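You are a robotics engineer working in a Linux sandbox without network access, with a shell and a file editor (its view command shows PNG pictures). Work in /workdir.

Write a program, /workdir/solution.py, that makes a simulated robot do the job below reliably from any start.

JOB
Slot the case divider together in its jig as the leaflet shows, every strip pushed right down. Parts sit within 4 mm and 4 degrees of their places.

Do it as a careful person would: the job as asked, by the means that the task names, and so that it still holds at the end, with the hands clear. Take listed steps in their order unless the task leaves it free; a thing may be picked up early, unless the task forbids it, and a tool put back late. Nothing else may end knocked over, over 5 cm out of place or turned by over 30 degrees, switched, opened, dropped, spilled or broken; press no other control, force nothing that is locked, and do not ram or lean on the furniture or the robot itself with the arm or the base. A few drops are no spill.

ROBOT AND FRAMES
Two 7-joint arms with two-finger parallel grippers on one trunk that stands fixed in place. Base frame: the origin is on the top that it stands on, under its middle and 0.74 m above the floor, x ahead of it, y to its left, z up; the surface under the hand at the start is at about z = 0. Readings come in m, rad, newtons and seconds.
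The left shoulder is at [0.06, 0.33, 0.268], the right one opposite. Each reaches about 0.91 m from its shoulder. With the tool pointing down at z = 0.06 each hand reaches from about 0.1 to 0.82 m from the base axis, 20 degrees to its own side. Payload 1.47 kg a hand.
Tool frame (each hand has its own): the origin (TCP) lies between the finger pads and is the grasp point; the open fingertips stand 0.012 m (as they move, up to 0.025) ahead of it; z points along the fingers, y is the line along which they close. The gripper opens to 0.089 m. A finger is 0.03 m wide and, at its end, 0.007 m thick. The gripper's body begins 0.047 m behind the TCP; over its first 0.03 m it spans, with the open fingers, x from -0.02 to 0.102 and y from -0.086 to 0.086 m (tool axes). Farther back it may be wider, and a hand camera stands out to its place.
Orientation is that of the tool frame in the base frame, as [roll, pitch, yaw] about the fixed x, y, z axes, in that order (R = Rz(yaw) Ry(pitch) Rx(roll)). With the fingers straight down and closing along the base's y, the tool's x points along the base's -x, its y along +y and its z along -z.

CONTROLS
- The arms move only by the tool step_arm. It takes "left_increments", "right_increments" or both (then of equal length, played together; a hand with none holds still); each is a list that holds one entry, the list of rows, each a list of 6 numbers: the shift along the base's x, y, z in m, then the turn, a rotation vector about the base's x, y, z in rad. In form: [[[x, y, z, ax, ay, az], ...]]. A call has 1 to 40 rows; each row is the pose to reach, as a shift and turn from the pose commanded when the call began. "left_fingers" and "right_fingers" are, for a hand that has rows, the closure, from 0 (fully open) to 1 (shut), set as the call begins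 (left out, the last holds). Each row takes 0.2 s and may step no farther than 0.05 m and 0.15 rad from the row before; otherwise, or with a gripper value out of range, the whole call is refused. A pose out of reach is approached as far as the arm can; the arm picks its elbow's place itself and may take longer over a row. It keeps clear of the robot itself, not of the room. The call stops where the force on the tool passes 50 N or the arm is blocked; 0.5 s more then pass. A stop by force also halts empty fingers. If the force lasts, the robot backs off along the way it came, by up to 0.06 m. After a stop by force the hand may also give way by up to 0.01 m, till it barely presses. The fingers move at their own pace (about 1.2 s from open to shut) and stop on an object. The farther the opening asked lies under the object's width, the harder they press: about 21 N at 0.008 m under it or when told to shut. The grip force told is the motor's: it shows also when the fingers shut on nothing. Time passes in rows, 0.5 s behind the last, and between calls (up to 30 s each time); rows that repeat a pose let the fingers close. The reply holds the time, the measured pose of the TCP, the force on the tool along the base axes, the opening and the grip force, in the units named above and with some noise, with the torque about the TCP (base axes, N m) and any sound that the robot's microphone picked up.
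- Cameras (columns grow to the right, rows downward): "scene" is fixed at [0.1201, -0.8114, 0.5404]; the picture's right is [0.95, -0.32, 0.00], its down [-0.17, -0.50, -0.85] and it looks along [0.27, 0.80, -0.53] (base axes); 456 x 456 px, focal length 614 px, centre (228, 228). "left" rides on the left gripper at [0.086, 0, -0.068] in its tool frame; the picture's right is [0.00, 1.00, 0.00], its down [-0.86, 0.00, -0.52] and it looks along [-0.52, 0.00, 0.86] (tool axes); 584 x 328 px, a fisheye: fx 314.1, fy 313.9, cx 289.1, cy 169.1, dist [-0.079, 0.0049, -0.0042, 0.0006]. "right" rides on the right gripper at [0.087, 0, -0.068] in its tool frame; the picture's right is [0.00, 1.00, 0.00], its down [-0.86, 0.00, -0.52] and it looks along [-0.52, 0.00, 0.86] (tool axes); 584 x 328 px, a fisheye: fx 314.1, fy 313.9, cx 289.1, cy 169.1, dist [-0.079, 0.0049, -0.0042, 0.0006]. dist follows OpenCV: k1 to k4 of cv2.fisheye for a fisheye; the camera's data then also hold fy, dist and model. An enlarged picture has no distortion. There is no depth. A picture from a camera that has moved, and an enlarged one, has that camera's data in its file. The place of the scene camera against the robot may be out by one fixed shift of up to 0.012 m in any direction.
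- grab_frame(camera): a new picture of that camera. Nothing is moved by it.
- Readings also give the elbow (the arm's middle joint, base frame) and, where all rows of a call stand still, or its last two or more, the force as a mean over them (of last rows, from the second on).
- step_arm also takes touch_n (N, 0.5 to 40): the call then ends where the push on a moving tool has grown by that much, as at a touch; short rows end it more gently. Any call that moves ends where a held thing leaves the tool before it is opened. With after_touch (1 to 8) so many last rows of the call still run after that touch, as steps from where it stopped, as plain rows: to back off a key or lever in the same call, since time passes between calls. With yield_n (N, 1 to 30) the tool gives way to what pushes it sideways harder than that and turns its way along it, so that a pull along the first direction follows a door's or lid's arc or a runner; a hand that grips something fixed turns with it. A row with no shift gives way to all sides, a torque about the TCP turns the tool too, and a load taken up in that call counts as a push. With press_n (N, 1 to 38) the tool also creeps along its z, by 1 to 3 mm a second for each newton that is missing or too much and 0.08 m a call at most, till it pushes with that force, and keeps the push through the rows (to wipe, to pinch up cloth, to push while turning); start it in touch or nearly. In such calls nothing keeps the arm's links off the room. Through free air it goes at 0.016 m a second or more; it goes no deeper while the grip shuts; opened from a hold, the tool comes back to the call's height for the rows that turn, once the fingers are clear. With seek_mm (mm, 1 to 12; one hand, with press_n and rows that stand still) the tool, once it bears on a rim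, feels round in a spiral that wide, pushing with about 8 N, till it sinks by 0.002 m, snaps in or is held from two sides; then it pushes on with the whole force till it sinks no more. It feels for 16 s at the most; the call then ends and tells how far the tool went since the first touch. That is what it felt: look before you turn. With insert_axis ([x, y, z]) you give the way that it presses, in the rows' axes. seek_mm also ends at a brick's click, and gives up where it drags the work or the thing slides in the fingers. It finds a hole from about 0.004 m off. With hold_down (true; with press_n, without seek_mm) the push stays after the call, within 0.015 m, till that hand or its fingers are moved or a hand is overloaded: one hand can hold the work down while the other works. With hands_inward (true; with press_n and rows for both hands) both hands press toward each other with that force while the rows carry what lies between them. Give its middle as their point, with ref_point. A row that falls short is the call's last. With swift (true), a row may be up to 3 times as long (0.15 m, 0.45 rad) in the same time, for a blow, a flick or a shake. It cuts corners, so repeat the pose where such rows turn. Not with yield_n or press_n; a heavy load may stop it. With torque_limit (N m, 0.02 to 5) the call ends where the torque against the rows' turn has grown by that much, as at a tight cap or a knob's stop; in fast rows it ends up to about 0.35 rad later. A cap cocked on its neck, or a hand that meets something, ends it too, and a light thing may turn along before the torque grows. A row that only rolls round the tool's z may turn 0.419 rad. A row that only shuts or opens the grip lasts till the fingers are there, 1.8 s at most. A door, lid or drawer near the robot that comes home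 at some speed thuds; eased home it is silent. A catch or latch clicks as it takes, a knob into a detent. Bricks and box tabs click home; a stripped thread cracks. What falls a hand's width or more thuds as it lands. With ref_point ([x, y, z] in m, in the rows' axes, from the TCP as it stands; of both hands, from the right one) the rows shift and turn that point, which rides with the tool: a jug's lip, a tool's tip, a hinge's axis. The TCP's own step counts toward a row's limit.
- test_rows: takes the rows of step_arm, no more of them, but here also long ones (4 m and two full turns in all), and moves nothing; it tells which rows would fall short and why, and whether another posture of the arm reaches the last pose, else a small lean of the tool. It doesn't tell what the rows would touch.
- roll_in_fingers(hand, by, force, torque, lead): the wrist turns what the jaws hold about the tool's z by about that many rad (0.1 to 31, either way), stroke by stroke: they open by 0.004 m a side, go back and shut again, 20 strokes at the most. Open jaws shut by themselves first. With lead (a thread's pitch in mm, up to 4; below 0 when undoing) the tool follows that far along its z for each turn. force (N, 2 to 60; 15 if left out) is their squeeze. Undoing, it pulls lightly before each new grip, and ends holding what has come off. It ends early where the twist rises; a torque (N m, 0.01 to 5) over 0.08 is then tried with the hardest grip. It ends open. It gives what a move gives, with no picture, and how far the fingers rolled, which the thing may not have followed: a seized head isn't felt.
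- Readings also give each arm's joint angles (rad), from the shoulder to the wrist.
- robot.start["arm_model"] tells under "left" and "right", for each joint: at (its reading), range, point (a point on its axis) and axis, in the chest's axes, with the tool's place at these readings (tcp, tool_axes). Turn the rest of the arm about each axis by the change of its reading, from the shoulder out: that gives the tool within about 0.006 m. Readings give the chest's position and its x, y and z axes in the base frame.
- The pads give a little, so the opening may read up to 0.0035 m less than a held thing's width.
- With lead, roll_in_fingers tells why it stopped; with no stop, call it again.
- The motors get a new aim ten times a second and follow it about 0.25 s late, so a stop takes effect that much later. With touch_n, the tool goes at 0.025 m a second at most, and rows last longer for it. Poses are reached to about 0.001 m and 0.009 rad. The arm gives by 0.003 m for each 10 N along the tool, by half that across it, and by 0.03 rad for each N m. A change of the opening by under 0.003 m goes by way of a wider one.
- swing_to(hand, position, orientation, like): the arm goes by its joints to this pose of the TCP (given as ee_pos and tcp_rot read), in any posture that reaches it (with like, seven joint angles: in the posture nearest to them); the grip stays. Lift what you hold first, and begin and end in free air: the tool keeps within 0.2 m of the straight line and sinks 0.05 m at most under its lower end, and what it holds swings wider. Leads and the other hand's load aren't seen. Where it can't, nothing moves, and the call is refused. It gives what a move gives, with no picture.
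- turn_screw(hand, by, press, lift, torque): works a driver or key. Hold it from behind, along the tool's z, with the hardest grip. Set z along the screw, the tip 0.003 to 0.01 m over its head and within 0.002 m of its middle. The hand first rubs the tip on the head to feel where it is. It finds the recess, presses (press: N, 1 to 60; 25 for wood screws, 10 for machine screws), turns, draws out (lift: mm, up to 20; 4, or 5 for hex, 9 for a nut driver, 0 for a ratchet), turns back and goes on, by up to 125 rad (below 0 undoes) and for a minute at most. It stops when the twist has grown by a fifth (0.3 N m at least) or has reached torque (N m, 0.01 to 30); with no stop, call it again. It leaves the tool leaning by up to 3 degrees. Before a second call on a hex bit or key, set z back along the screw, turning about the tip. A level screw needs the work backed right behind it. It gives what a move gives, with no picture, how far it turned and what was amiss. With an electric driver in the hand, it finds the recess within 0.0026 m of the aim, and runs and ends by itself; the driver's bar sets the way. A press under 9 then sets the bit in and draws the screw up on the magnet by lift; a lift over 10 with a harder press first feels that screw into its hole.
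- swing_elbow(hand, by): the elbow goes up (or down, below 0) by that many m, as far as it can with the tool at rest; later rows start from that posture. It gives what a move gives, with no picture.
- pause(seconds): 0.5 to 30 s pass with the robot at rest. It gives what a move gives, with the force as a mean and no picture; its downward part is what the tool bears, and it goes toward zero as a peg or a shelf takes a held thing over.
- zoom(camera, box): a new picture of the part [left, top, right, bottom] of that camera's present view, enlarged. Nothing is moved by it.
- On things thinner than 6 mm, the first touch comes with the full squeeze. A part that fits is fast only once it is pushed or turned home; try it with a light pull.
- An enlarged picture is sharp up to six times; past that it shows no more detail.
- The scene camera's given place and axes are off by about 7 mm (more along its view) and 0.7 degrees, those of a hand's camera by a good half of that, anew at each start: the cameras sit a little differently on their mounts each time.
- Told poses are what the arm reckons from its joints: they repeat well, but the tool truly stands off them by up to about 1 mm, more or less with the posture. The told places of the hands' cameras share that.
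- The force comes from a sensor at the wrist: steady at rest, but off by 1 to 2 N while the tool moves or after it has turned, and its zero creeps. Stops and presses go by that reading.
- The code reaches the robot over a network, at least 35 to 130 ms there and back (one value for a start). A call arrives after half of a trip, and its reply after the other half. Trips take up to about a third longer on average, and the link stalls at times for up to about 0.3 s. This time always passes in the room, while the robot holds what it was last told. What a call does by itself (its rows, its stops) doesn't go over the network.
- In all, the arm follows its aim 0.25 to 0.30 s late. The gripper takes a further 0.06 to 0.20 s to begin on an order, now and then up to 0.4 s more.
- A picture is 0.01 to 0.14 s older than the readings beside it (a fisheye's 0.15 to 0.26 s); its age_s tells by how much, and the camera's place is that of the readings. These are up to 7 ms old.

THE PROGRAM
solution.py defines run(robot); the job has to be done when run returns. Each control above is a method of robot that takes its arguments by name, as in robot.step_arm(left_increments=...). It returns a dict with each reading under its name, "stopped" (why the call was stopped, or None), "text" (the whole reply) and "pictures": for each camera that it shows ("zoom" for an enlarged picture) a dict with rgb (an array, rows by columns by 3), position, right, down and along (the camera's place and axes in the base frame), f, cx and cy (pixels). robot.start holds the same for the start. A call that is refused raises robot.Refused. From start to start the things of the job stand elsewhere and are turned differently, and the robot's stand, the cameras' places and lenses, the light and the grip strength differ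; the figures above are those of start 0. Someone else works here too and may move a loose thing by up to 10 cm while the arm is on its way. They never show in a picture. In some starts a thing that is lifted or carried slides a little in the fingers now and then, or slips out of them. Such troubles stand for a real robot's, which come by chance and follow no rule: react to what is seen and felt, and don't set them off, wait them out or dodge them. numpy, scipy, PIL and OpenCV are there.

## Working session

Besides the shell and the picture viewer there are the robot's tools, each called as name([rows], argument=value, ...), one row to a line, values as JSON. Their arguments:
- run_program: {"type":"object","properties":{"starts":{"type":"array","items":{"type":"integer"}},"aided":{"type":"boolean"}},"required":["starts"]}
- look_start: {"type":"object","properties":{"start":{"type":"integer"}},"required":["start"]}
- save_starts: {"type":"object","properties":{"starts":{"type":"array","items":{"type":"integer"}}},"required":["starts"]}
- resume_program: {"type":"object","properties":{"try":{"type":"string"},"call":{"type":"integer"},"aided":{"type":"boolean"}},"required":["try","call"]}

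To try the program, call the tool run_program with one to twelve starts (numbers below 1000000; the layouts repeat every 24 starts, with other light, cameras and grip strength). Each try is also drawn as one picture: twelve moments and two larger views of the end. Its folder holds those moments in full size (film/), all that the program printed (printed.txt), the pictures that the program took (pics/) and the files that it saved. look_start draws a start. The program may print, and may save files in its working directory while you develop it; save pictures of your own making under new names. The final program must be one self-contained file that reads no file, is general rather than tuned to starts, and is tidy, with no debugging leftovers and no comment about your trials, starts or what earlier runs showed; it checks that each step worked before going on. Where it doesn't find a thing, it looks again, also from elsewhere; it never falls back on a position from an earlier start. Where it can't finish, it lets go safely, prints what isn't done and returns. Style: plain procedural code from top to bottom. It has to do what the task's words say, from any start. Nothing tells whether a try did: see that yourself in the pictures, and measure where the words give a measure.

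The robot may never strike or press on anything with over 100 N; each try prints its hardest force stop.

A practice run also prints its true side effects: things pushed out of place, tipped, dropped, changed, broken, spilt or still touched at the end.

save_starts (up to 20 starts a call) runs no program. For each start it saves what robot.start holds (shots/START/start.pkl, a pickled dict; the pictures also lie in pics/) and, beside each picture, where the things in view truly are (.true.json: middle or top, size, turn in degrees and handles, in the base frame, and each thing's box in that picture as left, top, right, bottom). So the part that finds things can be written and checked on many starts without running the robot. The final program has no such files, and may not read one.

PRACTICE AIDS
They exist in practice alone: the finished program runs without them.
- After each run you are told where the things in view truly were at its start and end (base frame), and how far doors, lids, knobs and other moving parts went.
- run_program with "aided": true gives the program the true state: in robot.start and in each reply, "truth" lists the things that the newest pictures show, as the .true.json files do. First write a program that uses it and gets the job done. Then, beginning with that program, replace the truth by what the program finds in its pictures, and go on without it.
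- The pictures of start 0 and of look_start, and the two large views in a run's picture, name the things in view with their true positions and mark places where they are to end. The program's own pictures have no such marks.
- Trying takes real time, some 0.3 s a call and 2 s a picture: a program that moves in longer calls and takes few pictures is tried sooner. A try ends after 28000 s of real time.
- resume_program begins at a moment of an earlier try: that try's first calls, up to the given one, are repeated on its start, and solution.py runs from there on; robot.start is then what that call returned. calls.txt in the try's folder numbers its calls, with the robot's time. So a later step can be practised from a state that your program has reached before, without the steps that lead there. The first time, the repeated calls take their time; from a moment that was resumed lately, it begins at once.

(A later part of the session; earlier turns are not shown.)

```bash
cd /workdir && for s in 0 1 2 4 5 7; do echo == $s; grep -E 'LOOSE|PLAN|SLIDE|HANDOVER|REFUSED' runs/017_start$s/log.txt | sed 's/  */ /g; s/None//' | cut -c1-150; done; grep INSPECT runs/017_start[07]/log.txt | cut -d: -f2- | sed 's/  */ /g'; grep -B3 -A3 -E 'passed|50 N|limit' runs/017_start2/log.txt | cut -c1-260
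```

```text
== 0
[86] LOOSE long [0.3595 0.162 0.04 ] 5 0.59 [0.3636 0.1801 0.0389] [-0.99 -0.12 -0. ] [ 0.12 -0.99 0. ] 
[89] PLAN 50 0 left cost 1.69 opening 0.088 local [ 0. 0.019 -0.04 -1.567 0. 0. ] lean [ 0. -0. 0. 0.12]
[102] HANDOVER True
[186] LOOSE short [ 0.3588 -0.0021 0.04 ] 5 0.45 [ 0.3591 -0.1069 0.0911] [ 1. -0. 0.01] [-0.01 -0. 1. ] 
[198] LOOSE short [ 0.3591 -0.1069 0.04 ] 5 0.46 [ 0.3605 -0.1073 0.0918] [ 1. -0. -0.] [ 0. -0.01 1. ] 
[201] PLAN 630 0 right cost 0.08 opening 0.018 local [ 0.03 0. -0.012 -0. -0. 0. ] lean [ 0.01 0. 0. -0. ]
[279] LOOSE short [ 0.3595 -0.1884 0.04 ] 5 0.5 [ 0.3631 -0.3099 0.0496] [ 1. 0.03 -0. ] [0. 0.01 1. ] 
[291] LOOSE short [ 0.3631 -0.3099 0.04 ] 5 0.51 [ 0.364 -0.3093 0.0496] [1. 0.04 0. ] [-0. 0.01 1. ] 
[294] PLAN 568 0 right cost -0.15 opening 0.018 local [-0.03 0. -0.012 0. -0. 0. ] lean [-0.01 -0. -0. 0.04]
[345] LOOSE short [ 0.3623 -0.3327 0.04 ] 5 0.63 [ 0.3626 -0.3279 0.0383] [1. 0.04 0. ] [-0.04 1. -0.01] 
[348] PLAN 30 0 right cost 1.53 opening 0.088 local [-0. -0.018 -0.04 1.583 0. -0. ] lean [ 0. -0. 0. 0.04]
[360] HANDOVER True
== 1
[59] LOOSE long [ 0.3596 -0.0504 0.04 ] 5 0.55 [ 0.3664 -0.0087 0.0148] [ 0.99 -0.16 0. ] [0.16 0.99 0.01] 
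[62] PLAN 18 0 right cost 1.94 opening 0.088 local [-0. -0.019 -0.04 1.566 -0. 0. ] lean [-0. -0. -0. -0.16]
[75] HANDOVER True
[127] LOOSE long [0.3597 0.2619 0.04 ] 5 0.52 [0.4242 0.264 0.0506] [-0.99 0.14 0. ] [0.01 0.05 1. ] 
[130] PLAN 881 0 left cost -0.23 opening 0.018 local [ 0. 0. -0.012 -0. -0. 0. ] lean [-0.05 0.01 0. -0.14]
[285] LOOSE short [ 0.3599 -0.1898 0.04 ] 5 0.6 [ 0.3562 -0.2175 0.0384] [-1. 0.01 -0. ] [-0. 0.36 0.93] 
[288] PLAN 254 0 right cost 0.61 opening 0.029 local [-0.112 -0.002 -0.012 0.3 0. 0. ] lean [-0.07 -0. -0. -0.01]
[340] LOOSE short [ 0.3598 -0.2016 0.04 ] 5 0.64 [ 0.3607 -0.2481 0.0215] [ 1. -0. 0.] [0. 0.86 0.51] 
[343] PLAN 24 0 right cost 1.93 opening 0.030 local [ 0.112 -0.009 0.004 0.6 0. -0. ] lean [-0.44 -0. -0. -0. ]
== 2
[84] LOOSE long [0.321 0.1023 0.04 ] 5 0.61 [0.3215 0.1686 0.0275] [-1. -0. 0.] [-0. 0.75 0.66] 
[87] PLAN 282 0 left cost 0.57 opening 0.043 local [ 0. -0.004 -0.013 0.6 -0. -0. ] lean [-0.25 0. 0. 0. ]
[107] LOOSE long [0.3256 0.172 0.04 ] 5 0.62 [0.3258 0.1717 0.0291] [-1. -0. -0.] [-0. 0.71 0.71] 
[110] PLAN 316 0 left cost 0.36 opening 0.029 local [-0. -0.002 -0.012 0.3 0. -0. ] lean [-0.49 -0. -0. 0. ]
[209] LOOSE short [ 0.3417 -0.3092 0.04 ] 5 0.5 [ 0.4123 -0.3088 0.0507] [-1. 0.07 -0. ] [-0. -0. 1.] 
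[212] PLAN 474 0 right cost -0.16 opening 0.018 local [ 0.03 0. -0.012 -0. -0. -0. ] lean [ 0. -0. 0. -0.07]
[265] LOOSE short [ 0.3124 -0.1261 0.04 ] 5 0.51 [ 0.3101 -0.1752 0.0909] [ 1. -0.01 0. ] [-0. -0.01 1. ] 
[268] PLAN 630 0 right cost 0.01 opening 0.018 local [ 0.03 -0. -0.012 -0. 0. 0. ] lean [ 0.01 -0. 0. -0.01]
[320] LOOSE short [ 0.3188 -0.3446 0.04 ] 5 0.5 [ 0.3208 -0.3929 0.0512] [ 1. -0.06 -0.01] [ 0.01 -0. 1. ] 
[323] PLAN 535 0 right cost -0.23 opening 0.018 local [ 0.03 0. -0.012 -0. -0. 0. ] lean [ 0. 0.01 0. -0.06]
== 4
[86] LOOSE long [ 0.3599 -0.0372 0.04 ] 5 0.62 [0.3106 0.0283 0.0554] [-0.94 -0.04 -0.35] [ 0.03 -1. 0.04] 
[98] LOOSE long [0.3106 0.0283 0.04 ] 5 0.56 [0.311 0.0268 0.0551] [0.94 0.04 0.35] [ 0.04 -1. 0. ] 
[101] PLAN 91 0 right cost 1.55 opening 0.043 local [ 0.03 0.004 -0.013 -0.6 -0. -0. ] lean [ 0.99 -0.19 0. 0.23]
[157] LOOSE long [0.3606 0.0457 0.04 ] 5 0.55 [0.3585 0.1033 0.0768] [1. 0.01 0. ] [-0. -0.13 0.99] 
[160] PLAN 1022 0 left cost 0.25 opening 0.018 local [ 0.03 0. -0.012 -0. 0. -0. ] lean [ 0.13 -0. 0. 0.01]
[243] LOOSE short [ 0.3599 -0.0974 0.04 ] 5 0.55 [ 0.3532 -0.2007 0.1074] [-0.98 -0.08 -0.19] [-0.19 0.02 0.98] 
[255] LOOSE short [ 0.3532 -0.2007 0.04 ] 5 0.55 [ 0.3538 -0.2003 0.1066] [-0.98 -0.08 -0.2 ] [-0.2 0.01 0.98] 
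[258] PLAN 630 0 right cost 0.17 opening 0.018 local [ 0.03 -0. -0.012 -0. -0. -0. ] lean [-0.01 -0.2 -0. 0.08]
[310] LOOSE short [ 0.3599 -0.1648 0.04 ] 5 0.59 [ 0.3605 -0.2228 0.0374] [-1. -0.07 -0. ] [-0.03 0.4 0.91] 
[313] PLAN 194 0 right cost 0.64 opening 0.029 local [-0.112 -0.002 -0.012 0.3 0. 0. ] lean [-0.11 -0.01 -0. 0.07]
== 5
[142] LOOSE short [ 0.3593 -0.1721 0.04 ] 5 0.67 [ 0.3606 -0.2352 0.043 ] [-0.99 0.09 0.08] [0.12 0.65 0.75] 
[145] PLAN 154 0 right cost 0.99 opening 0.029 local [ 0.112 -0.002 -0.012 0.3 0. -0. ] lean [-0.4 0.12 0. -0.07]
[224] LOOSE short [ 0.3593 -0.2229 0.04 ] 5 0.63 [ 0.3802 -0.2876 0.0343] [-0.88 0.43 0.2 ] [ 0.39 0.9 -0.21] 
[227] PLAN 36 0 right cost 1.98 opening 0.088 local [ 0.03 -0.019 -0.04 1.571 0. 0. ] lean [-0.11 0.27 0. -0.43]
[240] HANDOVER True
[293] LOOSE short [ 0.3521 -0.2246 0.04 ] 5 0.64 [ 0.3584 -0.2332 0.0421] [-0.99 0.09 0.07] [0.11 0.61 0.78] 
[296] PLAN 166 0 right cost 0.93 opening 0.029 local [ 0.112 -0.002 -0.012 0.3 -0. -0. ] lean [-0.36 0.1 0. -0.08]
== 7
[57] LOOSE long [0.2745 0.0146 0.04 ] 5 0.56 [0.2872 0.0129 0.0169] [ 0.99 0.11 -0.01] [ 0.11 -0.99 0.04] 
[60] PLAN 12 0 left cost 2.31 opening 0.088 local [-0.06 0.017 -0.039 -1.533 0. -0. ] lean [-0. 0.01 0. 0.11]
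[73] HANDOVER True
[155] LOOSE long [0.3159 0.2181 0.04 ] 5 0.66 [0.3431 0.2531 0.0387] [-0.97 -0.25 0. ] [ 0.25 -0.97 0.02] 
[158] PLAN 112 0 left cost 1.64 opening 0.088 local [ 0. 0.018 -0.04 -1.549 -0. 0. ] lean [-0. 0. 0. 0.25]
[171] HANDOVER True
[224] LOOSE short [ 0.2854 -0.1208 0.04 ] 5 0.67 [ 0.2925 -0.2303 0.0407] [-1. 0.02 0.08] [0.07 0.67 0.74] 
[236] LOOSE short [ 0.2925 -0.2303 0.04 ] 5 0.62 [ 0.2927 -0.2304 0.0401] [-1. 0.02 0.08] [0.07 0.67 0.74] 
[239] PLAN 110 0 right cost 1.44 opening 0.024 local [ 0.09 -0.005 0.006 0.3 -0. 0. ] lean [-0.44 0.08 0. -0. ]
[317] LOOSE short [ 0.2622 -0.098 0.04 ] 5 0.52 [ 0.2689 -0.1393 0.0899] [ 1. -0. -0.] [0. 0. 1.] 
[320] PLAN 620 0 right cost 0.35 opening 0.018 local [ 0.09 0. -0.012 -0. 0. -0. ] lean [-0. 0. 0. -0.]
[392] INSPECT 0.92 [ 0.0011 -0. 0. 0. 0. 0.0005]
[392] INSPECT 0.8 [-0.0009 0. 0. 0. 0. -0. ]
[392] INSPECT 0.93 [ 0.0011 -0. 0. 0. 0. 0.0013]
[392] INSPECT 1.0 [ 0. 0.0004 0. 0. 0. -0.0018]
[392] INSPECT 1.0 [-0. -0.0003 0. 0. 0. -0.0024]
[392] INSPECT 1.0 [-0. -0.0005 0. 0. 0. -0.0027]
[392] INSPECT 0.98 [-0. -0.0003 0. 0. 0. -0.0041]
[377] INSPECT 0.91 [-0.001 0. 0. 0. 0. -0.0007]
[377] INSPECT 0.93 [ 0.0006 -0. 0. 0. 0. 0.0002]
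[377] INSPECT 0.88 [-0.0014 0. 0. 0. 0. -0.0013]
[377] INSPECT 0.99 [ 0. 0.001 0. 0. 0. -0.0032]
[377] INSPECT 0.99 [ 0. 0.0008 0. 0. 0. -0.0038]
[377] INSPECT 0.99 [ 0. 0.0006 0. 0. 0. -0.0033]
[377] INSPECT 0.99 [ 0. 0.0003 0. 0. 0. -0.0014]
[89]   . step l 168.5 [0.3209, 0.2003, 0.0964] F [0.1, 0.1, 0.3] T [-0.01, 0.01, -0.01] gap 0.0437
[90]   . step l 171.3 [0.3216, 0.1878, 0.0477] F [0.1, 0.1, -0.2] T [-0.02, 0.01, 0.0] gap 0.0437
[91]   . step l 172.7 [0.3226, 0.1843, 0.0537] F [-3.0, -6.2, 11.3] T [-0.83, 0.22, -0.16] gap 0.0199
[92]   . step l 173.6 [0.3255, 0.1806, 0.0625] F [-1.3, -7.8, 13.0] T [-0.77, 0.36, -0.01] gap 0.0055 stops so far: 1, the hardest at 50 N stopped in row 2 (left hand): the force on the tool passed its limit at 50 N (the readings are from after the stop); the 
[93]   . step l 175.7 [0.3255, 0.1802, 0.0637] F [0.0, -0.1, -0.3] T [0.0, 0.01, 0.0] gap 0.0199 stops so far: 1, the hardest at 50 N
[93] DUMP long [0.3256 0.172  0.0358]
[94]   . swin r 176.5 [0.34, -0.5002, 0.3597] F [0.2, -1.1, 1.5] T [0.16, 0.03, 0.01] gap 0.0889 stops so far: 1, the hardest at 50 N
[95]   . step l 179.1 [0.3236, 0.185, 0.2336] F [0.1, 0.0, -0.3] T [0.0, 0.03, -0.02] gap 0.0199 stops so far: 1, the hardest at 50 N
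[96]   . step l 180.9 [0.3237, 0.1849, 0.234] F [0.2, 0.1, -0.1] T [-0.02, 0.04, -0.02] gap 0.0889 stops so far: 1, the hardest at 50 N
[97]   . step l 181.7 [0.3237, 0.185, 0.2403] F [0.2, 0.0, -0.4] T [-0.03, 0.02, -0.02] gap 0.0889 stops so far: 1, the hardest at 50 N
[98]   . swin l 183.3 [0.2507, 0.1743, 0.3556] F [0.1, 0.2, 0.1] T [-0.04, 0.03, -0.03] gap 0.0889 stops so far: 1, the hardest at 50 N
[100]   . swin l 186.0 [0.3349, 0.3172, 0.3297] F [-0.1, 0.0, -0.3] T [0.0, -0.01, 0.02] gap 0.0889 stops so far: 1, the hardest at 50 N
[102]   . swin l 188.4 [0.4201, 0.2395, 0.3422] F [0.0, 0.0, 0.2] T [-0.01, -0.01, 0.01] gap 0.0889 stops so far: 1, the hardest at 50 N
[104]   . swin l 190.1 [0.4326, 0.1295, 0.3421] F [0.2, -0.2, -0.6] T [0.02, 0.02, 0.01] gap 0.0889 stops so far: 1, the hardest at 50 N
[106]   . swin l 191.9 [0.3577, 0.0612, 0.3421] F [0.1, 0.1, 0.3] T [0.0, 0.01, 0.03] gap 0.0889 stops so far: 1, the hardest at 50 N
[107]    truth [0.326, 0.173, 0.029] 0.0 47 [0.0, 0.057] mine-truth mm [-0.2 -1.3  0.1]
[107] LOOSE long [0.3256 0.172  0.04  ] 5 0.62 [0.3258 0.1717 0.0291] [-1. -0. -0.] [-0.    0.71  0.71] None
[108]   . swin l 210.4 [0.3405, 0.5003, 0.3599] F [0.2, 0.0, 0.1] T [-0.01, 0.01, 0.01] gap 0.0889 stops so far: 1, the hardest at 50 N
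[109]   . swin r 211.2 [0.34, -0.5003, 0.3597] F [0.0, -0.7, 1.1] T [0.09, 0.01, 0.01] gap 0.0889 stops so far: 1, the hardest at 50 N
[110] PLAN 316 0 left cost 0.36 opening 0.029 local [-0.    -0.002 -0.012  0.3    0.    -0.   ] lean [-0.49 -0.   -0.    0.  ]
[111]   . step l 213.9 [0.3256, 0.2126, 0.2399] F [-0.1, -0.1, 0.1] T [0.02, 0.0, 0.0] gap 0.0296 stops so far: 1, the hardest at 50 N
[112]   . step l 220.4 [0.3253, 0.2127, 0.0947] F [0.0, 0.1, 0.1] T [0.0, -0.01, 0.0] gap 0.0296 stops so far: 1, the hardest at 50 N
[113]   . step l 223.2 [0.3251, 0.19, 0.0496] F [0.4, -0.2, -0.1] T [0.02, 0.04, -0.02] gap 0.0296 stops so far: 1, the hardest at 50 N
[114]   . step l 224.6 [0.327, 0.186, 0.0552] F [-1.8, -7.1, 12.0] T [-0.82, 0.13, -0.04] gap 0.0066 stops so far: 1, the hardest at 50 N
[115]   . step l 226.6 [0.3254, 0.2135, 0.0944] F [0.0, 0.0, -0.1] T [-0.01, -0.01, 0.01] gap 0.0027 stops so far: 1, the hardest at 50 N
[116]   . step l 228.4 [0.3254, 0.2134, 0.1821] F [0.3, -0.1, -0.2] T [0.0, 0.03, -0.03] gap 0.0027 stops so far: 1, the hardest at 50 N
[117]   . swin r 230.8 [0.3403, -0.2998, 0.3397] F [0.0, -0.2, 0.9] T [0.01, 0.0, 0.0] gap 0.0889 stops so far: 1, the hardest at 50 N
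[118]   . step r 231.7 [0.3402, -0.3, 0.34] F [-0.2, -0.7, 1.2] T [0.09, -0.02, 0.01] gap 0.0889 stops so far: 1, the hardest at 50 N
[119]   . step l 235.4 [0.309, -0.0501, 0.1899] F [0.0, -0.1, -0.2] T [0.0, -0.01, 0.02] gap 0.0027 stops so far: 1, the hardest at 50 N
[119]   . step r 235.4 [0.311, -0.2427, 0.3259] F [0.1, -0.4, 1.3] T [-0.04, 0.02, 0.02] gap 0.0889 stops so far: 1, the hardest at 50 N
[120] MEASURE 0.8240223463687151 [ 0.0004 -0.     -0.0034  0.     -0.0027  0.    ]
[120]    truth [0.31, -0.05, 0.164] 0.0 0 [0.124, 0.204] mine-truth mm [-0.6 -0.   1.3]
[121]   . step l 240.4 [0.3099, -0.0495, 0.1862] F [0.0, -0.1, -0.3] T [0.01, -0.02, 0.04] gap 0.0027 stops so far: 1, the hardest at 50 N
[121]   . step r 240.4 [0.3401, -0.2999, 0.3403] F [-0.2, -0.5, 1.0] T [0.05, -0.02, 0.01] gap 0.0889 stops so far: 1, the hardest at 50 N
[122]   . step l 244.2 [0.309, -0.0492, 0.1212] F [-0.3, 0.1, -0.3] T [-0.02, -0.04, 0.0] gap 0.0027 stops so far: 1, the hardest at 50 N
[123]   . step l 246.2 [0.3091, -0.0499, 0.1001] F [0.1, 0.0, -0.1] T [0.0, 0.02, -0.01] gap 0.0027 stops so far: 1, the hardest at 50 N
[124]   . step l 247.6 [0.3095, -0.0497, 0.0946] F [0.2, -0.1, -0.1] T [0.02, 0.03, 0.01] gap 0.0027 stops so far: 1, the hardest at 50 N
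[125]   . step l 249.2 [0.3095, -0.0498, 0.0802] F [0.0, 0.0, 0.0] T [0.0, -0.01, 0.0] gap 0.0027 stops so far: 1, the hardest at 50 N
[126]   . step l 250.6 [0.3099, -0.0502, 0.0781] F [0.0, 0.1, 0.0] T [-0.02, -0.02, 0.0] gap 0.0027 stops so far: 1, the hardest at 50 N stopped in row 4 (left hand): the force on the tool changed by as much as was asked; the commanded pose now lies on the row
[126] HOME 0 0.0015340484738264049 [0. 0.]
[127]   . step l 251.8 [0.3095, -0.0493, 0.0781] F [0.1, 0.0, 0.2] T [0.0, 0.02, 0.0] gap 0.0199 stops so far: 1, the hardest at 50 N
[128]   . step l 253.4 [0.3093, -0.0497, 0.1465] F [0.1, -0.2, -0.1] T [0.04, 0.02, 0.0] gap 0.0199 stops so far: 1, the hardest at 50 N
[129]   . step l 255.4 [0.3106, -0.1697, 0.147] F [0.2, -0.2, 0.0] T [0.04, 0.04, 0.0] gap 0.0 stops so far: 1, the hardest at 50 N
[130]   . step l 257.0 [0.3099, -0.1698, 0.1207] F [0.2, 0.2, 0.1] T [-0.04, 0.03, 0.0] gap 0.0 stops so far: 1, the hardest at 50 N
[131]   . step l 259.0 [0.3109, -0.1701, 0.116] F [0.2, 0.3, 1.0] T [0.01, 0.03, 0.0] gap 0.0 stops so far: 1, the hardest at 50 N stopped in row 6 (left hand): the force on the tool changed by as much as was asked; the commanded pose now lies on the row's lin
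[132]   . step l 260.0 [0.3094, -0.1697, 0.1461] F [0.0, -0.4, 0.2] T [0.03, -0.01, 0.01] gap 0.0 stops so far: 1, the hardest at 50 N
[133]   . step l 262.4 [0.3092, 0.0704, 0.147] F [0.0, -0.1, -0.1] T [0.02, 0.0, 0.01] gap 0.0 stops so far: 1, the hardest at 50 N
[134]   . step l 264.1 [0.3094, 0.0698, 0.1197] F [-0.1, 0.2, 0.2] T [-0.02, -0.02, 0.0] gap 0.0 stops so far: 1, the hardest at 50 N
[135]   . step l 265.9 [0.3104, 0.0697, 0.1163] F [-0.1, -0.2, 0.6] T [0.02, -0.01, 0.0] gap 0.0 stops so far: 1, the hardest at 50 N stopped in row 6 (left hand): the force on the tool changed by as much as was asked; the commanded pose now lies on the row's 
[136]   . step l 267.1 [0.3087, 0.0701, 0.1464] F [0.4, 0.0, -0.3] T [0.0, 0.07, 0.0] gap 0.0 stops so far: 1, the hardest at 50 N
[136] PRESS [-0.0006 -0.0003]
[137]   . step l 268.9 [0.3092, 0.0705, 0.2401] F [-0.1, 0.1, 0.3] T [-0.02, -0.02, 0.01] gap 0.0 stops so far: 1, the hardest at 50 N
[138]   . swin l 271.4 [0.3464, 0.2969, 0.3255] F [-0.1, -0.1, 0.0] T [0.02, -0.01, -0.01] gap 0.0 stops so far: 1, the hardest at 50 N
[139]   . step l 273.4 [0.3465, 0.2967, 0.3256] F [-0.4, 0.0, 0.1] T [-0.01, -0.04, -0.01] gap 0.0885 stops so far: 1, the hardest at 50 N
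[140] SURVEY [(array([0.3315, 0.2976]), 0.5)]
[141]   . step l 277.2 [0.3312, 0.2978, 0.1304] F [0.1, 0.2, 0.0] T [-0.04, 0.03, -0.02] gap 0.03 stops so far: 1, the hardest at 50 N
[142] TAKE 0.8930232558139535 [-0.      0.0001  0.      0.      0.     -0.0003]
[142]    truth [0.33, 0.297, 0.052] 0.0 0 [0.012, 0.092] mine-truth mm [1.5 0.6 0. ]
[143]   . step l 280.9 [0.332, 0.2969, 0.0809] F [-0.2, -0.1, -0.2] T [0.01, -0.03, 0.0] gap 0.03 stops so far: 1, the hardest at 50 N
[144]   . step l 282.3 [0.3329, 0.297, 0.081] F [0.2, -1.0, 0.1] T [0.0, -0.04, -0.04] gap 0.0027 stops so far: 1, the hardest at 50 N
[145]   . step l 284.3 [0.3339, 0.2969, 0.191] F [-0.1, -0.2, -0.3] T [0.02, -0.01, 0.0] gap 0.0027 stops so far: 1, the hardest at 50 N
[146]   . step l 287.9 [0.3105, -0.0508, 0.1897] F [-0.3, -0.1, -0.3] T [0.01, -0.05, 0.0] gap 0.0027 stops so far: 1, the hardest at 50 N
[146]   . step r 287.9 [0.3112, -0.2426, 0.3259] F [0.1, -0.4, 1.1] T [-0.02, 0.03, 0.01] gap 0.0889 stops so far: 1, the hardest at 50 N
[147] MEASURE 0.9134078212290503 [-0.0035  0.     -0.0001 -0.      0.0001 -0.    ]
[147]    truth [0.308, -0.051, 0.161] 0.0 0 [0.121, 0.201] mine-truth mm [-1.   0.2  0.8]
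[148]   . step l 292.9 [0.3107, -0.0541, 0.19] F [-0.1, -0.2, 0.0] T [0.03, -0.03, 0.02] gap 0.0027 stops so far: 1, the hardest at 50 N
< truncated lines 146-298 >
...] T [-0.02, 0.11, -0.01] gap 0.0199 stops so far: 1, the hardest at 50 N
[287]   . step r 562.9 [0.3994, -0.0205, 0.1464] F [0.5, 0.3, 0.0] T [-0.05, 0.08, -0.01] gap 0.0 stops so far: 1, the hardest at 50 N
[288]   . step r 564.6 [0.3988, -0.0206, 0.1205] F [-0.2, -0.1, 0.6] T [0.03, -0.04, 0.0] gap 0.0 stops so far: 1, the hardest at 50 N
[289]   . step r 566.5 [0.3992, -0.0201, 0.1162] F [0.1, -0.1, 0.6] T [0.01, 0.02, -0.01] gap 0.0 stops so far: 1, the hardest at 50 N stopped in row 6 (right hand): the force on the tool changed by as much as was asked; the commanded pose now lies on the row'
[290]   . step r 567.5 [0.3994, -0.0216, 0.1461] F [0.0, 0.2, -0.7] T [-0.03, 0.0, -0.01] gap 0.0 stops so far: 1, the hardest at 50 N
[291]   . step r 569.7 [0.2196, -0.022, 0.1465] F [0.0, 0.4, -0.6] T [-0.06, 0.0, -0.01] gap 0.0 stops so far: 1, the hardest at 50 N
[292]   . step r 571.4 [0.2189, -0.0208, 0.1203] F [0.1, -0.2, 0.0] T [0.03, 0.02, 0.01] gap 0.0 stops so far: 1, the hardest at 50 N
[293]   . step r 573.2 [0.2196, -0.0207, 0.1161] F [-1.4, -0.3, 1.7] T [0.04, -0.11, -0.01] gap 0.0 stops so far: 1, the hardest at 50 N stopped in row 6 (right hand): the force on the tool changed by as much as was asked; the commanded pose now lies on the ro
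[294]   . step r 574.2 [0.2193, -0.0211, 0.1465] F [0.1, -0.2, 0.3] T [0.04, 0.02, -0.01] gap 0.0 stops so far: 1, the hardest at 50 N
[294] PRESS [-0.0004 -0.0005]
[295]   . step r 576.0 [0.219, -0.0214, 0.2404] F [-0.3, 0.0, 0.1] T [0.0, -0.05, -0.01] gap 0.0 stops so far: 1, the hardest at 50 N
[296]   . swin r 578.3 [0.4425, -0.3993, 0.3241] F [-0.4, 0.3, 0.3] T [-0.04, -0.04, -0.02] gap 0.0 stops so far: 1, the hardest at 50 N
[297]   . step r 580.3 [0.4423, -0.3983, 0.3241] F [-0.3, -0.2, 0.0] T [0.02, -0.04, 0.0] gap 0.0889 stops so far: 1, the hardest at 50 N
[298] SURVEY [(array([ 0.4187, -0.3988]), -3.7), (array([ 0.4155, -0.4437]), -3.7)]
[299]   . step r 585.5 [0.4486, -0.3995, 0.1299] F [-0.1, -0.3, 0.7] T [0.05, -0.01, 0.0] gap 0.03 stops so far: 1, the hardest at 50 N
[300] TAKE 0.9302325581395349 [-0.     -0.0002  0.      0.      0.     -0.    ]
[300]    truth [0.417, -0.399, 0.052] -4.0 0 [0.012, 0.092] mine-truth mm [1.7 0.2 0. ]
[301]   . step r 589.1 [0.4488, -0.4005, 0.0801] F [0.1, 0.5, 0.1] T [-0.08, 0.01, 0.0] gap 0.03 stops so far: 1, the hardest at 50 N
[302]   . step r 590.8 [0.4488, -0.4005, 0.08] F [0.2, 0.3, -0.1] T [-0.05, 0.03, 0.0] gap 0.0027 stops so far: 1, the hardest at 50 N
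[303]   . step r 592.8 [0.4494, -0.4004, 0.1903] F [0.2, 0.0, -0.3] T [0.0, 0.03, -0.01] gap 0.0027 stops so far: 1, the hardest at 50 N
[304]   . step r 594.6 [0.3508, -0.4003, 0.1894] F [0.1, 0.0, -0.6] T [0.01, 0.02, 0.0] gap 0.0027 stops so far: 1, the hardest at 50 N
[305]   . step r 595.4 [0.3508, -0.4003, 0.1894] F [0.5, -0.1, -0.4] T [0.01, 0.08, 0.0] gap 0.0027 stops so far: 1, the hardest at 50 N
[305] INJECT 5 0.0 0.011
[306]   . step r 597.0 [0.3488, -0.346, 0.1893] F [-0.1, 0.1, 0.0] T [-0.02, -0.02, 0.01] gap 0.0179 heard: thud stops so far: 1, the hardest at 50 N
[307]   . step r 598.3 [0.349, -0.347, 0.1893] F [0.1, 0.1, -0.1] T [-0.02, 0.01, 0.0] gap 0.0195 stops so far: 1, the hardest at 50 N
[307] DUMP short [ 0.3188 -0.3446  0.1614]
[308]   . swin l 600.8 [0.3409, 0.4998, 0.3597] F [0.2, 0.5, 0.2] T [-0.08, 0.03, -0.02] gap 0.0889 stops so far: 1, the hardest at 50 N
[309]   . step r 602.4 [0.3485, -0.3465, 0.2399] F [0.1, 0.5, -0.5] T [-0.09, 0.01, 0.0] gap 0.0195 stops so far: 1, the hardest at 50 N
[310]   . step r 604.2 [0.3486, -0.3465, 0.2398] F [0.1, 0.7, -0.7] T [-0.11, 0.01, 0.0] gap 0.0889 stops so far: 1, the hardest at 50 N
[311]   . swin r 610.4 [0.2529, -0.3435, 0.3554] F [0.4, 0.3, -0.7] T [-0.04, -0.01, -0.03] gap 0.0889 stops so far: 1, the hardest at 50 N
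[313]   . swin r 615.1 [0.3314, -0.4975, 0.3235] F [-0.3, 0.1, -0.3] T [-0.02, -0.04, 0.0] gap 0.0889 stops so far: 1, the hardest at 50 N
[315]   . swin r 616.9 [0.4224, -0.4135, 0.337] F [0.0, 0.4, -0.1] T [-0.07, 0.01, 0.0] gap 0.0889 stops so far: 1, the hardest at 50 N
[317]   . swin r 618.7 [0.433, -0.2951, 0.3381] F [0.2, 0.3, -0.6] T [-0.05, 0.01, -0.01] gap 0.0889 stops so far: 1, the hardest at 50 N
[319]   . swin r 620.4 [0.3511, -0.225, 0.3371] F [-0.1, 0.1, -0.4] T [-0.02, -0.02, 0.0] gap 0.0889 stops so far: 1, the hardest at 50 N
[320]    truth [0.322, -0.393, 0.052] -3.0 0 [0.012, 0.092] mine-truth mm [-1.2  0.1 -0.8]
[320] LOOSE short [ 0.3188 -0.3446  0.04  ] 5 0.5 [ 0.3208 -0.3929  0.0512] [ 1.   -0.06 -0.01] [ 0.01 -0.    1.  ] None
[321]   . swin l 637.0 [0.3407, 0.4995, 0.3598] F [0.0, 0.1, 0.4] T [-0.01, 0.02, -0.02] gap 0.0889 stops so far: 1, the hardest at 50 N
[322]   . swin r 639.1 [0.34, -0.5003, 0.3602] F [0.4, 0.3, -0.2] T [-0.06, 0.06, 0.01] gap 0.0889 stops so far: 1, the hardest at 50 N
[323] PLAN 535 0 right cost -0.23 opening 0.018 local [ 0.03   0.    -0.012 -0.    -0.     0.   ] lean [ 0.    0.01  0.   -0.06]
[324]   . step r 641.2 [0.3515, -0.3942, 0.2396] F [0.2, 0.1, 0.1] T [-0.03, 0.04, 0.0] gap 0.0175 stops so far: 1, the hardest at 50 N
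[325]   . step r 646.3 [0.3519, -0.3946, 0.1291] F [-0.2, 0.1, -0.1] T [-0.02, -0.03, 0.0] gap 0.0175 stops so far: 1, the hardest at 50 N
[326]   . step r 649.1 [0.3511, -0.3946, 0.0789] F [0.1, 0.1, -0.2] T [-0.02, 0.02, 0.0] gap 0.0175 stops so far: 1, the hardest at 50 N
[327]   . step r 650.5 [0.351, -0.3945, 0.0788] F [-0.2, 0.4, -0.3] T [-0.06, -0.03, 0.0] gap 0.0027 stops so far: 1, the hardest at 50 N
[328]   . step r 652.7 [0.3514, -0.395, 0.1287] F [-0.2, 0.2, -0.1] T [-0.03, -0.04, 0.0] gap 0.0027 stops so far: 1, the hardest at 50 N
[329]   . step r 654.3 [0.3511, -0.3946, 0.1909] F [-0.3, -0.2, -0.2] T [0.03, -0.05, 0.0] gap 0.0027 stops so far: 1, the hardest at 50 N
[330]   . swin l 656.8 [0.3401, 0.2998, 0.3398] F [-0.3, 0.1, 0.3] T [-0.02, -0.04, -0.01] gap 0.0889 stops so far: 1, the hardest at 50 N
[331]   . step l 657.6 [0.3401, 0.2998, 0.3401] F [-0.1, 0.4, 0.4] T [-0.06, 0.0, 0.0] gap 0.0889 stops so far: 1, the hardest at 50 N
[332]   . step l 661.0 [0.3079, 0.1063, 0.3337] F [0.1, 0.3, 0.1] T [-0.02, 0.02, -0.03] gap 0.0889 stops so far: 1, the hardest at 50 N
[332]   . step r 661.0 [0.3393, -0.0805, 0.19] F [-0.1, -0.2, -0.1] T [0.02, -0.02, 0.0] gap 0.0027 stops so far: 1, the hardest at 50 N
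[333] MEASURE 0.8184931506849316 [ 0.0003 -0.      0.0001  0.      0.0013 -0.    ]
[333]    truth [0.31, -0.08, 0.163] 0.0 0 [0.122, 0.204] mine-truth mm [-0.3 -0.7 -1.1]
[334]   . step l 663.9 [0.3401, 0.3004, 0.3405] F [-0.1, 0.4, 0.2] T [-0.05, -0.01, -0.01] gap 0.0889 stops so far: 1, the hardest at 50 N
[334]   . step r 663.9 [0.3394, -0.0808, 0.19] F [0.1, -0.1, 0.0] T [0.01, 0.0, -0.01] gap 0.0027 stops so far: 1, the hardest at 50 N
[335]   . step r 665.9 [0.3393, -0.0812, 0.1701] F [-0.1, -0.3, 0.1] T [0.05, 0.0, 0.01] gap 0.0027 stops so far: 1, the hardest at 50 N
[336]   . step r 667.9 [0.3395, -0.0807, 0.1479] F [-0.3, -0.2, -0.3] T [0.03, -0.05, 0.0] gap 0.0027 stops so far: 1, the hardest at 50 N
[337]   . step r 670.3 [0.3393, -0.0809, 0.1157] F [0.0, 0.8, 0.4] T [-0.12, -0.01, 0.01] gap 0.0027 stops so far: 1, the hardest at 50 N
[338]   . step r 672.7 [0.3393, -0.0809, 0.0844] F [0.2, -0.4, -0.3] T [0.06, 0.03, 0.0] gap 0.0027 stops so far: 1, the hardest at 50 N
[339]   . step r 674.4 [0.3392, -0.0807, 0.0788] F [-0.1, 0.1, -0.2] T [-0.02, -0.01, 0.0] gap 0.0027 stops so far: 1, the hardest at 50 N stopped in row 4 (right hand): the force on the tool changed by as much as was asked; the commanded pose now lies on the 
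[339] HOME 0 -0.0012547366519838205 [0. 0.]
[340]   . step r 675.6 [0.3392, -0.0807, 0.0787] F [-0.4, -0.3, -0.4] T [0.04, -0.07, -0.01] gap 0.0199 stops so far: 1, the hardest at 50 N
[341]   . step r 677.2 [0.3398, -0.0814, 0.1463] F [-0.5, 0.2, -0.3] T [-0.03, -0.08, -0.01] gap 0.0199 stops so far: 1, the hardest at 50 N
[342]   . step r 678.4 [0.3997, -0.0814, 0.1463] F [-0.1, 0.3, 0.0] T [-0.05, -0.02, -0.01] gap 0.0 stops so far: 1, the hardest at 50 N
[343]   . step r 680.0 [0.3994, -0.0814, 0.1206] F [0.2, -0.2, 0.2] T [0.02, 0.03, 0.01] gap 0.0 stops so far: 1, the hardest at 50 N
[344]   . step r 682.0 [0.3993, -0.081, 0.1163] F [-0.1, 0.3, 1.1] T [-0.02, -0.03, -0.01] gap 0.0 stops so far: 1, the hardest at 50 N stopped in row 6 (right hand): the force on the tool changed by as much as was asked; the commanded pose now lies on the row
[345]   . step r 683.0 [0.3991, -0.0809, 0.1463] F [-0.5, 0.2, -0.2] T [-0.03, -0.08, -0.01] gap 0.0 stops so far: 1, the hardest at 50 N
[346]   . step r 685.2 [0.2199, -0.0815, 0.1461] F [-0.3, 0.5, -0.3] T [-0.07, -0.05, 0.0] gap 0.0 stops so far: 1, the hardest at 50 N
[347]   . step r 686.9 [0.2193, -0.0812, 0.1204] F [0.3, 0.0, -0.4] T [0.0, 0.05, 0.0] gap 0.0 stops so far: 1, the hardest at 50 N
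[348]   . step r 688.9 [0.2195, -0.0807, 0.1162] F [-0.1, -0.4, 1.6] T [0.08, -0.04, 0.01] gap 0.0 stops so far: 1, the hardest at 50 N stopped in row 6 (right hand): the force on the tool changed by as much as was asked; the commanded pose now lies on the row
[349]   . step r 689.9 [0.2199, -0.0812, 0.1468] F [-0.2, 0.1, 0.4] T [0.0, -0.01, 0.01] gap 0.0 stops so far: 1, the hardest at 50 N
[349] PRESS [-0.0003 -0.0004]
[350]   . step r 691.7 [0.2192, -0.0814, 0.2398] F [0.3, -0.3, 0.0] T [0.05, 0.04, -0.01] gap 0.0 stops so far: 1, the hardest at 50 N
[351]   . swin r 694.5 [0.4403, -0.4429, 0.3236] F [-0.2, -0.4, 0.2] T [0.07, -0.01, 0.02] gap 0.0 stops so far: 1, the hardest at 50 N
[352]   . step r 697.5 [0.4401, -0.4442, 0.3234] F [-0.2, 0.0, -0.3] T [0.01, -0.05, 0.0] gap 0.0889 stops so far: 1, the hardest at 50 N
[353] SURVEY [(array([ 0.4157, -0.4437]), -3.6)]
[354]   . step r 702.7 [0.4453, -0.4458, 0.1298] F [0.1, 0.0, 0.2] T [0.0, 0.02, 0.01] gap 0.03 stops so far: 1, the hardest at 50 N
[355] TAKE 0.9302325581395349 [-0.     -0.      0.      0.      0.      0.0046]
[355]    truth [0.414, -0.444, 0.052] -4.0 0 [0.012, 0.092] mine-truth mm [1.7 0.3 0. ]
[356]   . step r 705.6 [0.4454, -0.4461, 0.0807] F [-0.5, -0.1, -0.1] T [0.01, -0.07, 0.0] gap 0.03 stops so far: 1, the hardest at 50 N
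[357]   . step r 707.2 [0.4454, -0.4462, 0.0807] F [-0.4, 0.0, 0.1] T [0.0, -0.07, 0.0] gap 0.0027 stops so far: 1, the hardest at 50 N
[358]   . step r 709.2 [0.4446, -0.4478, 0.1908] F [0.0, -0.2, -0.4] T [0.02, -0.02, 0.0] gap 0.0027 stops so far: 1, the hardest at 50 N
[359]   . step r 711.0 [0.3496, -0.4464, 0.1907] F [0.1, -0.3, 0.3] T [0.05, 0.01, 0.0] gap 0.0027 stops so far: 1, the hardest at 50 N
[360]   . step l 714.5 [0.308, 0.0469, 0.3339] F [0.1, 0.2, 0.1] T [-0.02, 0.04, -0.02] gap 0.0889 stops so far: 1, the hardest at 50 N
[360]   . step r 714.5 [0.3393, -0.141, 0.1904] F [0.0, -0.1, 0.2] T [0.02, 0.0, -0.01] gap 0.0027 stops so far: 1, the hardest at 50 N
[361] MEASURE 0.8938356164383562 [-0.0016 -0.      0.0005  0.     -0.0098 -0.    ]
[361]    truth [0.307, -0.14, 0.162] 0.0 0 [0.122, 0.203] mine-truth mm [ 0.3 -0.8 -0.1]
[362]   . step l 717.5 [0.34, 0.3001, 0.3401] F [-0.4, -0.1, 0.0] T [0.01, -0.06, 0.0] gap 0.0889 stops so far: 1, the hardest at 50 N
[362]   . step r 717.5 [0.3413, -0.1412, 0.1909] F [-0.3, 0.1, 0.6] T [-0.02, -0.05, -0.01] gap 0.0027 stops so far: 1, the hardest at 50 N
[363]   . step r 719.5 [0.341, -0.1413, 0.1709] F [0.1, -0.3, -0.3] T [0.05, 0.0, 0.0] gap 0.0027 stops so far: 1, the hardest at 50 N
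[364]   . step r 721.5 [0.3409, -0.1406, 0.1493] F [0.1, 0.5, -0.2] T [-0.08, 0.02, 0.0] gap 0.0027 stops so far: 1, the hardest at 50 N
[365]   . step r 723.9 [0.3412, -0.1411, 0.1164] F [0.5, -0.3, -0.2] T [0.04, 0.08, 0.01] gap 0.0027 stops so far: 1, the hardest at 50 N
[366]   . step r 726.3 [0.3412, -0.1411, 0.0853] F [-0.1, 0.2, 0.1] T [-0.03, -0.01, 0.0] gap 0.0027 stops so far: 1, the hardest at 50 N
[367]   . step r 728.0 [0.3421, -0.1411, 0.0804] F [-0.7, -0.3, 0.4] T [0.06, -0.11, 0.0] gap 0.0027 stops so far: 1, the hardest at 50 N stopped in row 4 (right hand): the force on the tool changed by as much as was asked; the commanded pose now lies on the r
[367] HOME 0 -0.0004041710658039821 [0. 0.]
[368]   . step r 729.2 [0.341, -0.1415, 0.0803] F [0.0, -0.3, -0.1] T [0.05, -0.01, 0.0] gap 0.0199 stops so far: 1, the hardest at 50 N
[369]   . step r 730.8 [0.3409, -0.141, 0.1474] F [-0.1, 0.0, -0.1] T [0.01, -0.03, -0.01] gap 0.0199 stops so far: 1, the hardest at 50 N
[370]   . step r 732.0 [0.3989, -0.1413, 0.1468] F [-0.2, 0.2, 0.0] T [-0.03, -0.04, 0.0] gap 0.0 stops so far: 1, the hardest at 50 N
[371]   . step r 733.6 [0.3991, -0.1403, 0.1206] F [-0.4, -0.4, 0.0] T [0.05, -0.07, 0.01] gap 0.0 stops so far: 1, the hardest at 50 N
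[372]   . step r 735.6 [0.3992, -0.1397, 0.1161] F [-0.3, 0.3, 0.9] T [-0.05, 0.02, -0.01] gap 0.0 stops so far: 1, the hardest at 50 N stopped in row 6 (right hand): the force on the tool changed by as much as was asked; the commanded pose now lies on the row
[373]   . step r 736.6 [0.3997, -0.1422, 0.1466] F [0.0, 0.4, -0.4] T [-0.07, -0.01, -0.02] gap 0.0 stops so far: 1, the hardest at 50 N
[374]   . step r 738.8 [0.2199, -0.1415, 0.1463] F [0.3, 0.2, -0.2] T [-0.03, 0.05, -0.01] gap 0.0 stops so far: 1, the hardest at 50 N
[375]   . step r 740.4 [0.2192, -0.1418, 0.1204] F [0.1, -0.3, 0.3] T [0.04, 0.0, 0.0] gap 0.0 stops so far: 1, the hardest at 50 N
[376]   . step r 742.2 [0.2191, -0.141, 0.1163] F [-0.1, 0.4, 1.3] T [-0.06, -0.05, 0.01] gap 0.0 stops so far: 1, the hardest at 50 N stopped in row 6 (right hand): the force on the tool changed by as much as was asked; the commanded pose now lies on the row'
[377]   . step r 743.2 [0.2198, -0.1412, 0.147] F [0.2, 0.1, 0.0] T [-0.01, 0.03, 0.0] gap 0.0 stops so far: 1, the hardest at 50 N
[377] PRESS [-0.0005 -0.0003]
[378]   . step r 745.1 [0.2195, -0.1417, 0.2396] F [-0.2, 0.3, 0.1] T [-0.04, -0.03, 0.0] gap 0.0 stops so far: 1, the hardest at 50 N
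[379]   . swin r 747.0 [0.3814, 0.0221, 0.3006] F [0.2, 0.3, -0.8] T [-0.04, 0.03, 0.01] gap 0.0 stops so far: 1, the hardest at 50 N
[380]   . step r 749.0 [0.3815, 0.0221, 0.301] F [-0.2, -0.1, -0.1] T [0.01, -0.03, 0.0] gap 0.0885 stops so far: 1, the hardest at 50 N
[381] INSPECT 0.91 [ 0.0006 -0.      0.      0.      0.      0.0024]
[381] INSPECT 0.94 [ 0.0005 -0.      0.      0.      0.      0.0029]
[381] INSPECT 0.94 [ 0.0004 -0.      0.      0.      0.      0.0025]
--
[381] INSPECT 0.99 [0.     0.0004 0.     0.     0.     0.0001]
[381] INSPECT 0.99 [0.     0.0001 0.     0.     0.     0.0035]
[381] Done: all strips are slotted in and pressed down.
[382]   . step l 753.0 [0.3402, 0.3803, 0.3599] F [-0.2, 0.0, 0.0] T [0.0, -0.01, -0.03] gap 0.0889 stops so far: 1, the hardest at 50 N
[382]   . step r 753.0 [0.3399, -0.3803, 0.3608] F [-0.2, 0.3, -0.6] T [-0.05, -0.01, 0.0] gap 0.0885 stops so far: 1, the hardest at 50 N
```

```bash
cd /workdir && for s in 6 12; do echo == $s; grep -E 'LOOSE|PLAN|SLIDE|HANDOVER|REFUSED|PRESS|INJECT' runs/017_start$s/log.txt | sed 's/  */ /g; s/None//' | cut -c1-150 | tail -n +10; done
```

```text
== 6
[187] PRESS [-0.0009 -0.0003]
[199] INJECT 3 0.0 0.023
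[214] LOOSE short [ 0.3059 -0.2107 0.04 ] 5 0.64 [ 0.2785 -0.2615 0.0236] [1. 0.06 0.05] [-0.04 0.92 -0.4 ] 
[217] PLAN 2 0 right cost 2.76 opening 0.088 local [-0.09 -0.019 -0.04 1.571 0. -0. ] lean [-0.41 -0.08 -0. 0.05]
[238] LOOSE short [ 0.2741 -0.2417 0.04 ] 5 0.67 [ 0.2796 -0.2636 0.0243] [1. 0.08 0.05] [-0.05 0.91 -0.42] 
[241] PLAN 3 0 right cost 2.52 opening 0.083 local [-0.03 -0.005 -0.042 1.971 0. -0. ] lean [-0.03 -0.05 -0. 0.08]
[262] LOOSE short [ 0.2771 -0.2618 0.04 ] 5 0.64 [ 0.2792 -0.2573 0.0231] [ 1. 0.06 -0. ] [-0.05 0.85 -0.53] 
[267] PLAN 26 0 right cost 0.48 opening 0.000 local [ 0. -0.036 -0.053 1.921 -0. 0. ] lean [-0.21 -0.01 -0. 0.06]
[267] SLIDE [-0.0299 -0.0019 0. ] 5
[286] LOOSE short [ 0.2792 -0.2573 0.04 ] 5 0.63 [ 0.2781 -0.2584 0.0231] [-1. -0.07 -0. ] [-0.06 0.85 -0.53] 
[291] PLAN 24 0 right cost 0.67 opening 0.000 local [-0.04 -0.036 -0.053 1.921 -0. -0. ] lean [-0.21 -0.02 -0. 0.07]
[291] SLIDE [-0.0299 -0.0021 0. ] 5
[310] LOOSE short [ 0.2781 -0.2584 0.04 ] 5 0.6 [ 0.2771 -0.2601 0.0236] [-1. -0.08 -0.01] [-0.07 0.86 -0.5 ] 
[313] PLAN 3 0 right cost 2.81 opening 0.083 local [-0.06 -0.005 -0.042 1.971 -0. 0. ] lean [-0.12 -0.02 -0. 0.08]
[334] LOOSE short [ 0.2761 -0.2575 0.04 ] 5 0.64 [ 0.2765 -0.2542 0.0235] [1. 0.04 0. ] [-0.03 0.85 -0.52] 
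[342] PLAN 22 0 right cost 0.84 opening 0.000 local [-0. -0.03 -0.065 2.271 0. 0. ] lean [0.15 0. 0. 0.04]
[342] SLIDE [-0.018 -0.0007 0. ] 6
[361] LOOSE short [ 0.2765 -0.2542 0.04 ] 5 0.65 [ 0.2756 -0.2556 0.0226] [1. 0.05 0. ] [-0.04 0.85 -0.52] 
[367] PLAN 20 1 left cost 1.20 opening 0.000 local [-0. 0.036 -0.053 -1.921 -0. -0. ] lean [-0.2 -0.01 -0. -3.09]
[367] SLIDE [-0.018 -0.0008 0. ] 6
[375] REFUSED swing_to it found no way there; nothing moved
[376] REFUSED swing_to it found no way there; nothing moved
[376] REFUSED swing_to it found no way there; nothing moved
[380] REFUSED swing_to it found no way there; nothing moved
[380] REFUSED swing_to it found no way there; nothing moved
[382] LOOSE short [ 0.2756 -0.2556 0.04 ] 3 0.63 [ 0.2736 -0.2585 0.0227] [ 1. 0.07 -0. ] [-0.06 0.85 -0.53] 
[387] PLAN 18 0 right cost 1.23 opening 0.000 local [-0.04 -0.03 -0.065 2.271 0. -0. ] lean [0.14 0.01 0. 0.07]
[387] SLIDE [-0.018 -0.0013 0. ] 5
[406] LOOSE short [ 0.2736 -0.2585 0.04 ] 5 0.64 [ 0.2734 -0.2615 0.0226] [1. 0.1 0.01] [-0.08 0.86 -0.51] 
[411] PLAN 16 0 right cost 1.00 opening 0.000 local [-0.04 -0.039 -0.04 1.571 0. -0. ] lean [-0.53 -0.06 -0. 0.09]
[411] SLIDE [-0.0597 -0.0058 0. ] 5
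== 12
[246] LOOSE short [ 0.3664 -0.2299 0.04 ] 5 0.64 [ 0.3664 -0.2297 0.0301] [1. 0. 0.] [-0. 0.7 0.71] 
[249] PLAN 38 0 right cost 1.07 opening 0.029 local [ 0.112 -0.002 -0.012 0.3 0. -0. ] lean [-0.48 -0. -0. 0. ]
[299] LOOSE short [ 0.362 -0.0207 0.04 ] 5 0.43 [ 0.3608 -0.019 0.0957] [-1. 0. 0.06] [0.06 0.05 1. ] 
[302] PLAN 630 0 right cost 0.27 opening 0.018 local [ 0.03 0. -0.012 0. 0. 0. ] lean [-0.05 0.06 0. 0. ]
[358] LOOSE short [ 0.36 -0.0201 0.04 ] 5 0.45 [ 0.3593 -0.0196 0.0952] [-1. 0. 0.] [0. 0.04 1. ] 
[361] PLAN 630 0 right cost 0.24 opening 0.018 local [ 0.03 -0. -0.012 0. -0. 0. ] lean [-0.04 0. 0. -0. ]
[411] LOOSE short [ 0.3597 -0.02 0.04 ] 5 0.45 [ 0.3596 -0.02 0.0945] [-1. 0. 0.01] [0.01 0.03 1. ] 
[414] PLAN 630 0 right cost 0.23 opening 0.018 local [ 0.03 0. -0.012 0. 0. -0. ] lean [-0.03 0.01 0. -0. ]
[464] LOOSE short [ 0.3598 -0.0201 0.04 ] 5 0.44 [ 0.3594 -0.0195 0.0949] [ 1. -0. 0.] [-0. 0.04 1. ] 
[467] PLAN 630 0 right cost 0.24 opening 0.018 local [ 0.03 -0. -0.012 -0. 0. 0. ] lean [-0.04 -0. -0. -0. ]
[517] LOOSE short [ 0.3605 -0.0201 0.04 ] 5 0.41 [ 0.3596 -0.0192 0.095 ] [1. 0. 0.] [-0. 0.04 1. ] 
[520] PLAN 630 0 right cost 0.24 opening 0.018 local [ 0.03 0. -0.012 0. -0. 0. ] lean [-0.04 -0. -0. 0. ]
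[574] LOOSE short [ 0.3606 -0.0203 0.04 ] 5 0.44 [ 0.3589 -0.0191 0.0943] [-1. 0. 0.02] [0.02 0.05 1. ] 
[577] PLAN 630 0 right cost 0.26 opening 0.018 local [ 0.03 0. -0.012 0. 0. 0. ] lean [-0.05 0.02 0. -0. ]
[630] LOOSE short [ 0.3592 -0.0202 0.04 ] 5 0.44 [ 0.359 -0.0201 0.0848] [-1. 0.01 0.01] [0.01 0. 1. ] 
[633] PLAN 610 0 right cost 0.20 opening 0.018 local [ 0.03 0. -0.012 0. -0. 0. ] lean [-0. 0.01 0. -0.01]
[686] LOOSE short [ 0.3593 -0.0205 0.04 ] 5 0.38 [ 0.3592 -0.0214 0.0708] [-1. -0. -0.] [-0. 0.06 1. ] 
[698] LOOSE short [ 0.3594 -0.0507 0.04 ] 5 0.39 [ 0.3592 -0.0216 0.0689] [ 1. -0. 0.] [-0. 0.05 1. ] 
[710] LOOSE short [0.3894 0.1893 0.04 ] 5 0.37 [ 0.36 -0.0224 0.0695] [1. 0. 0.] [-0. 0.07 1. ] 
[722] LOOSE short [ 0.36 -0.0224 0.04 ] 5 0.4 [ 0.3594 -0.0214 0.0688] [ 1. -0. -0.] [0. 0.05 1. ] 
[725] PLAN 538 0 right cost 0.25 opening 0.018 local [ 0.03 -0. -0.012 0. -0. -0. ] lean [-0.05 0. 0. -0. ]
```

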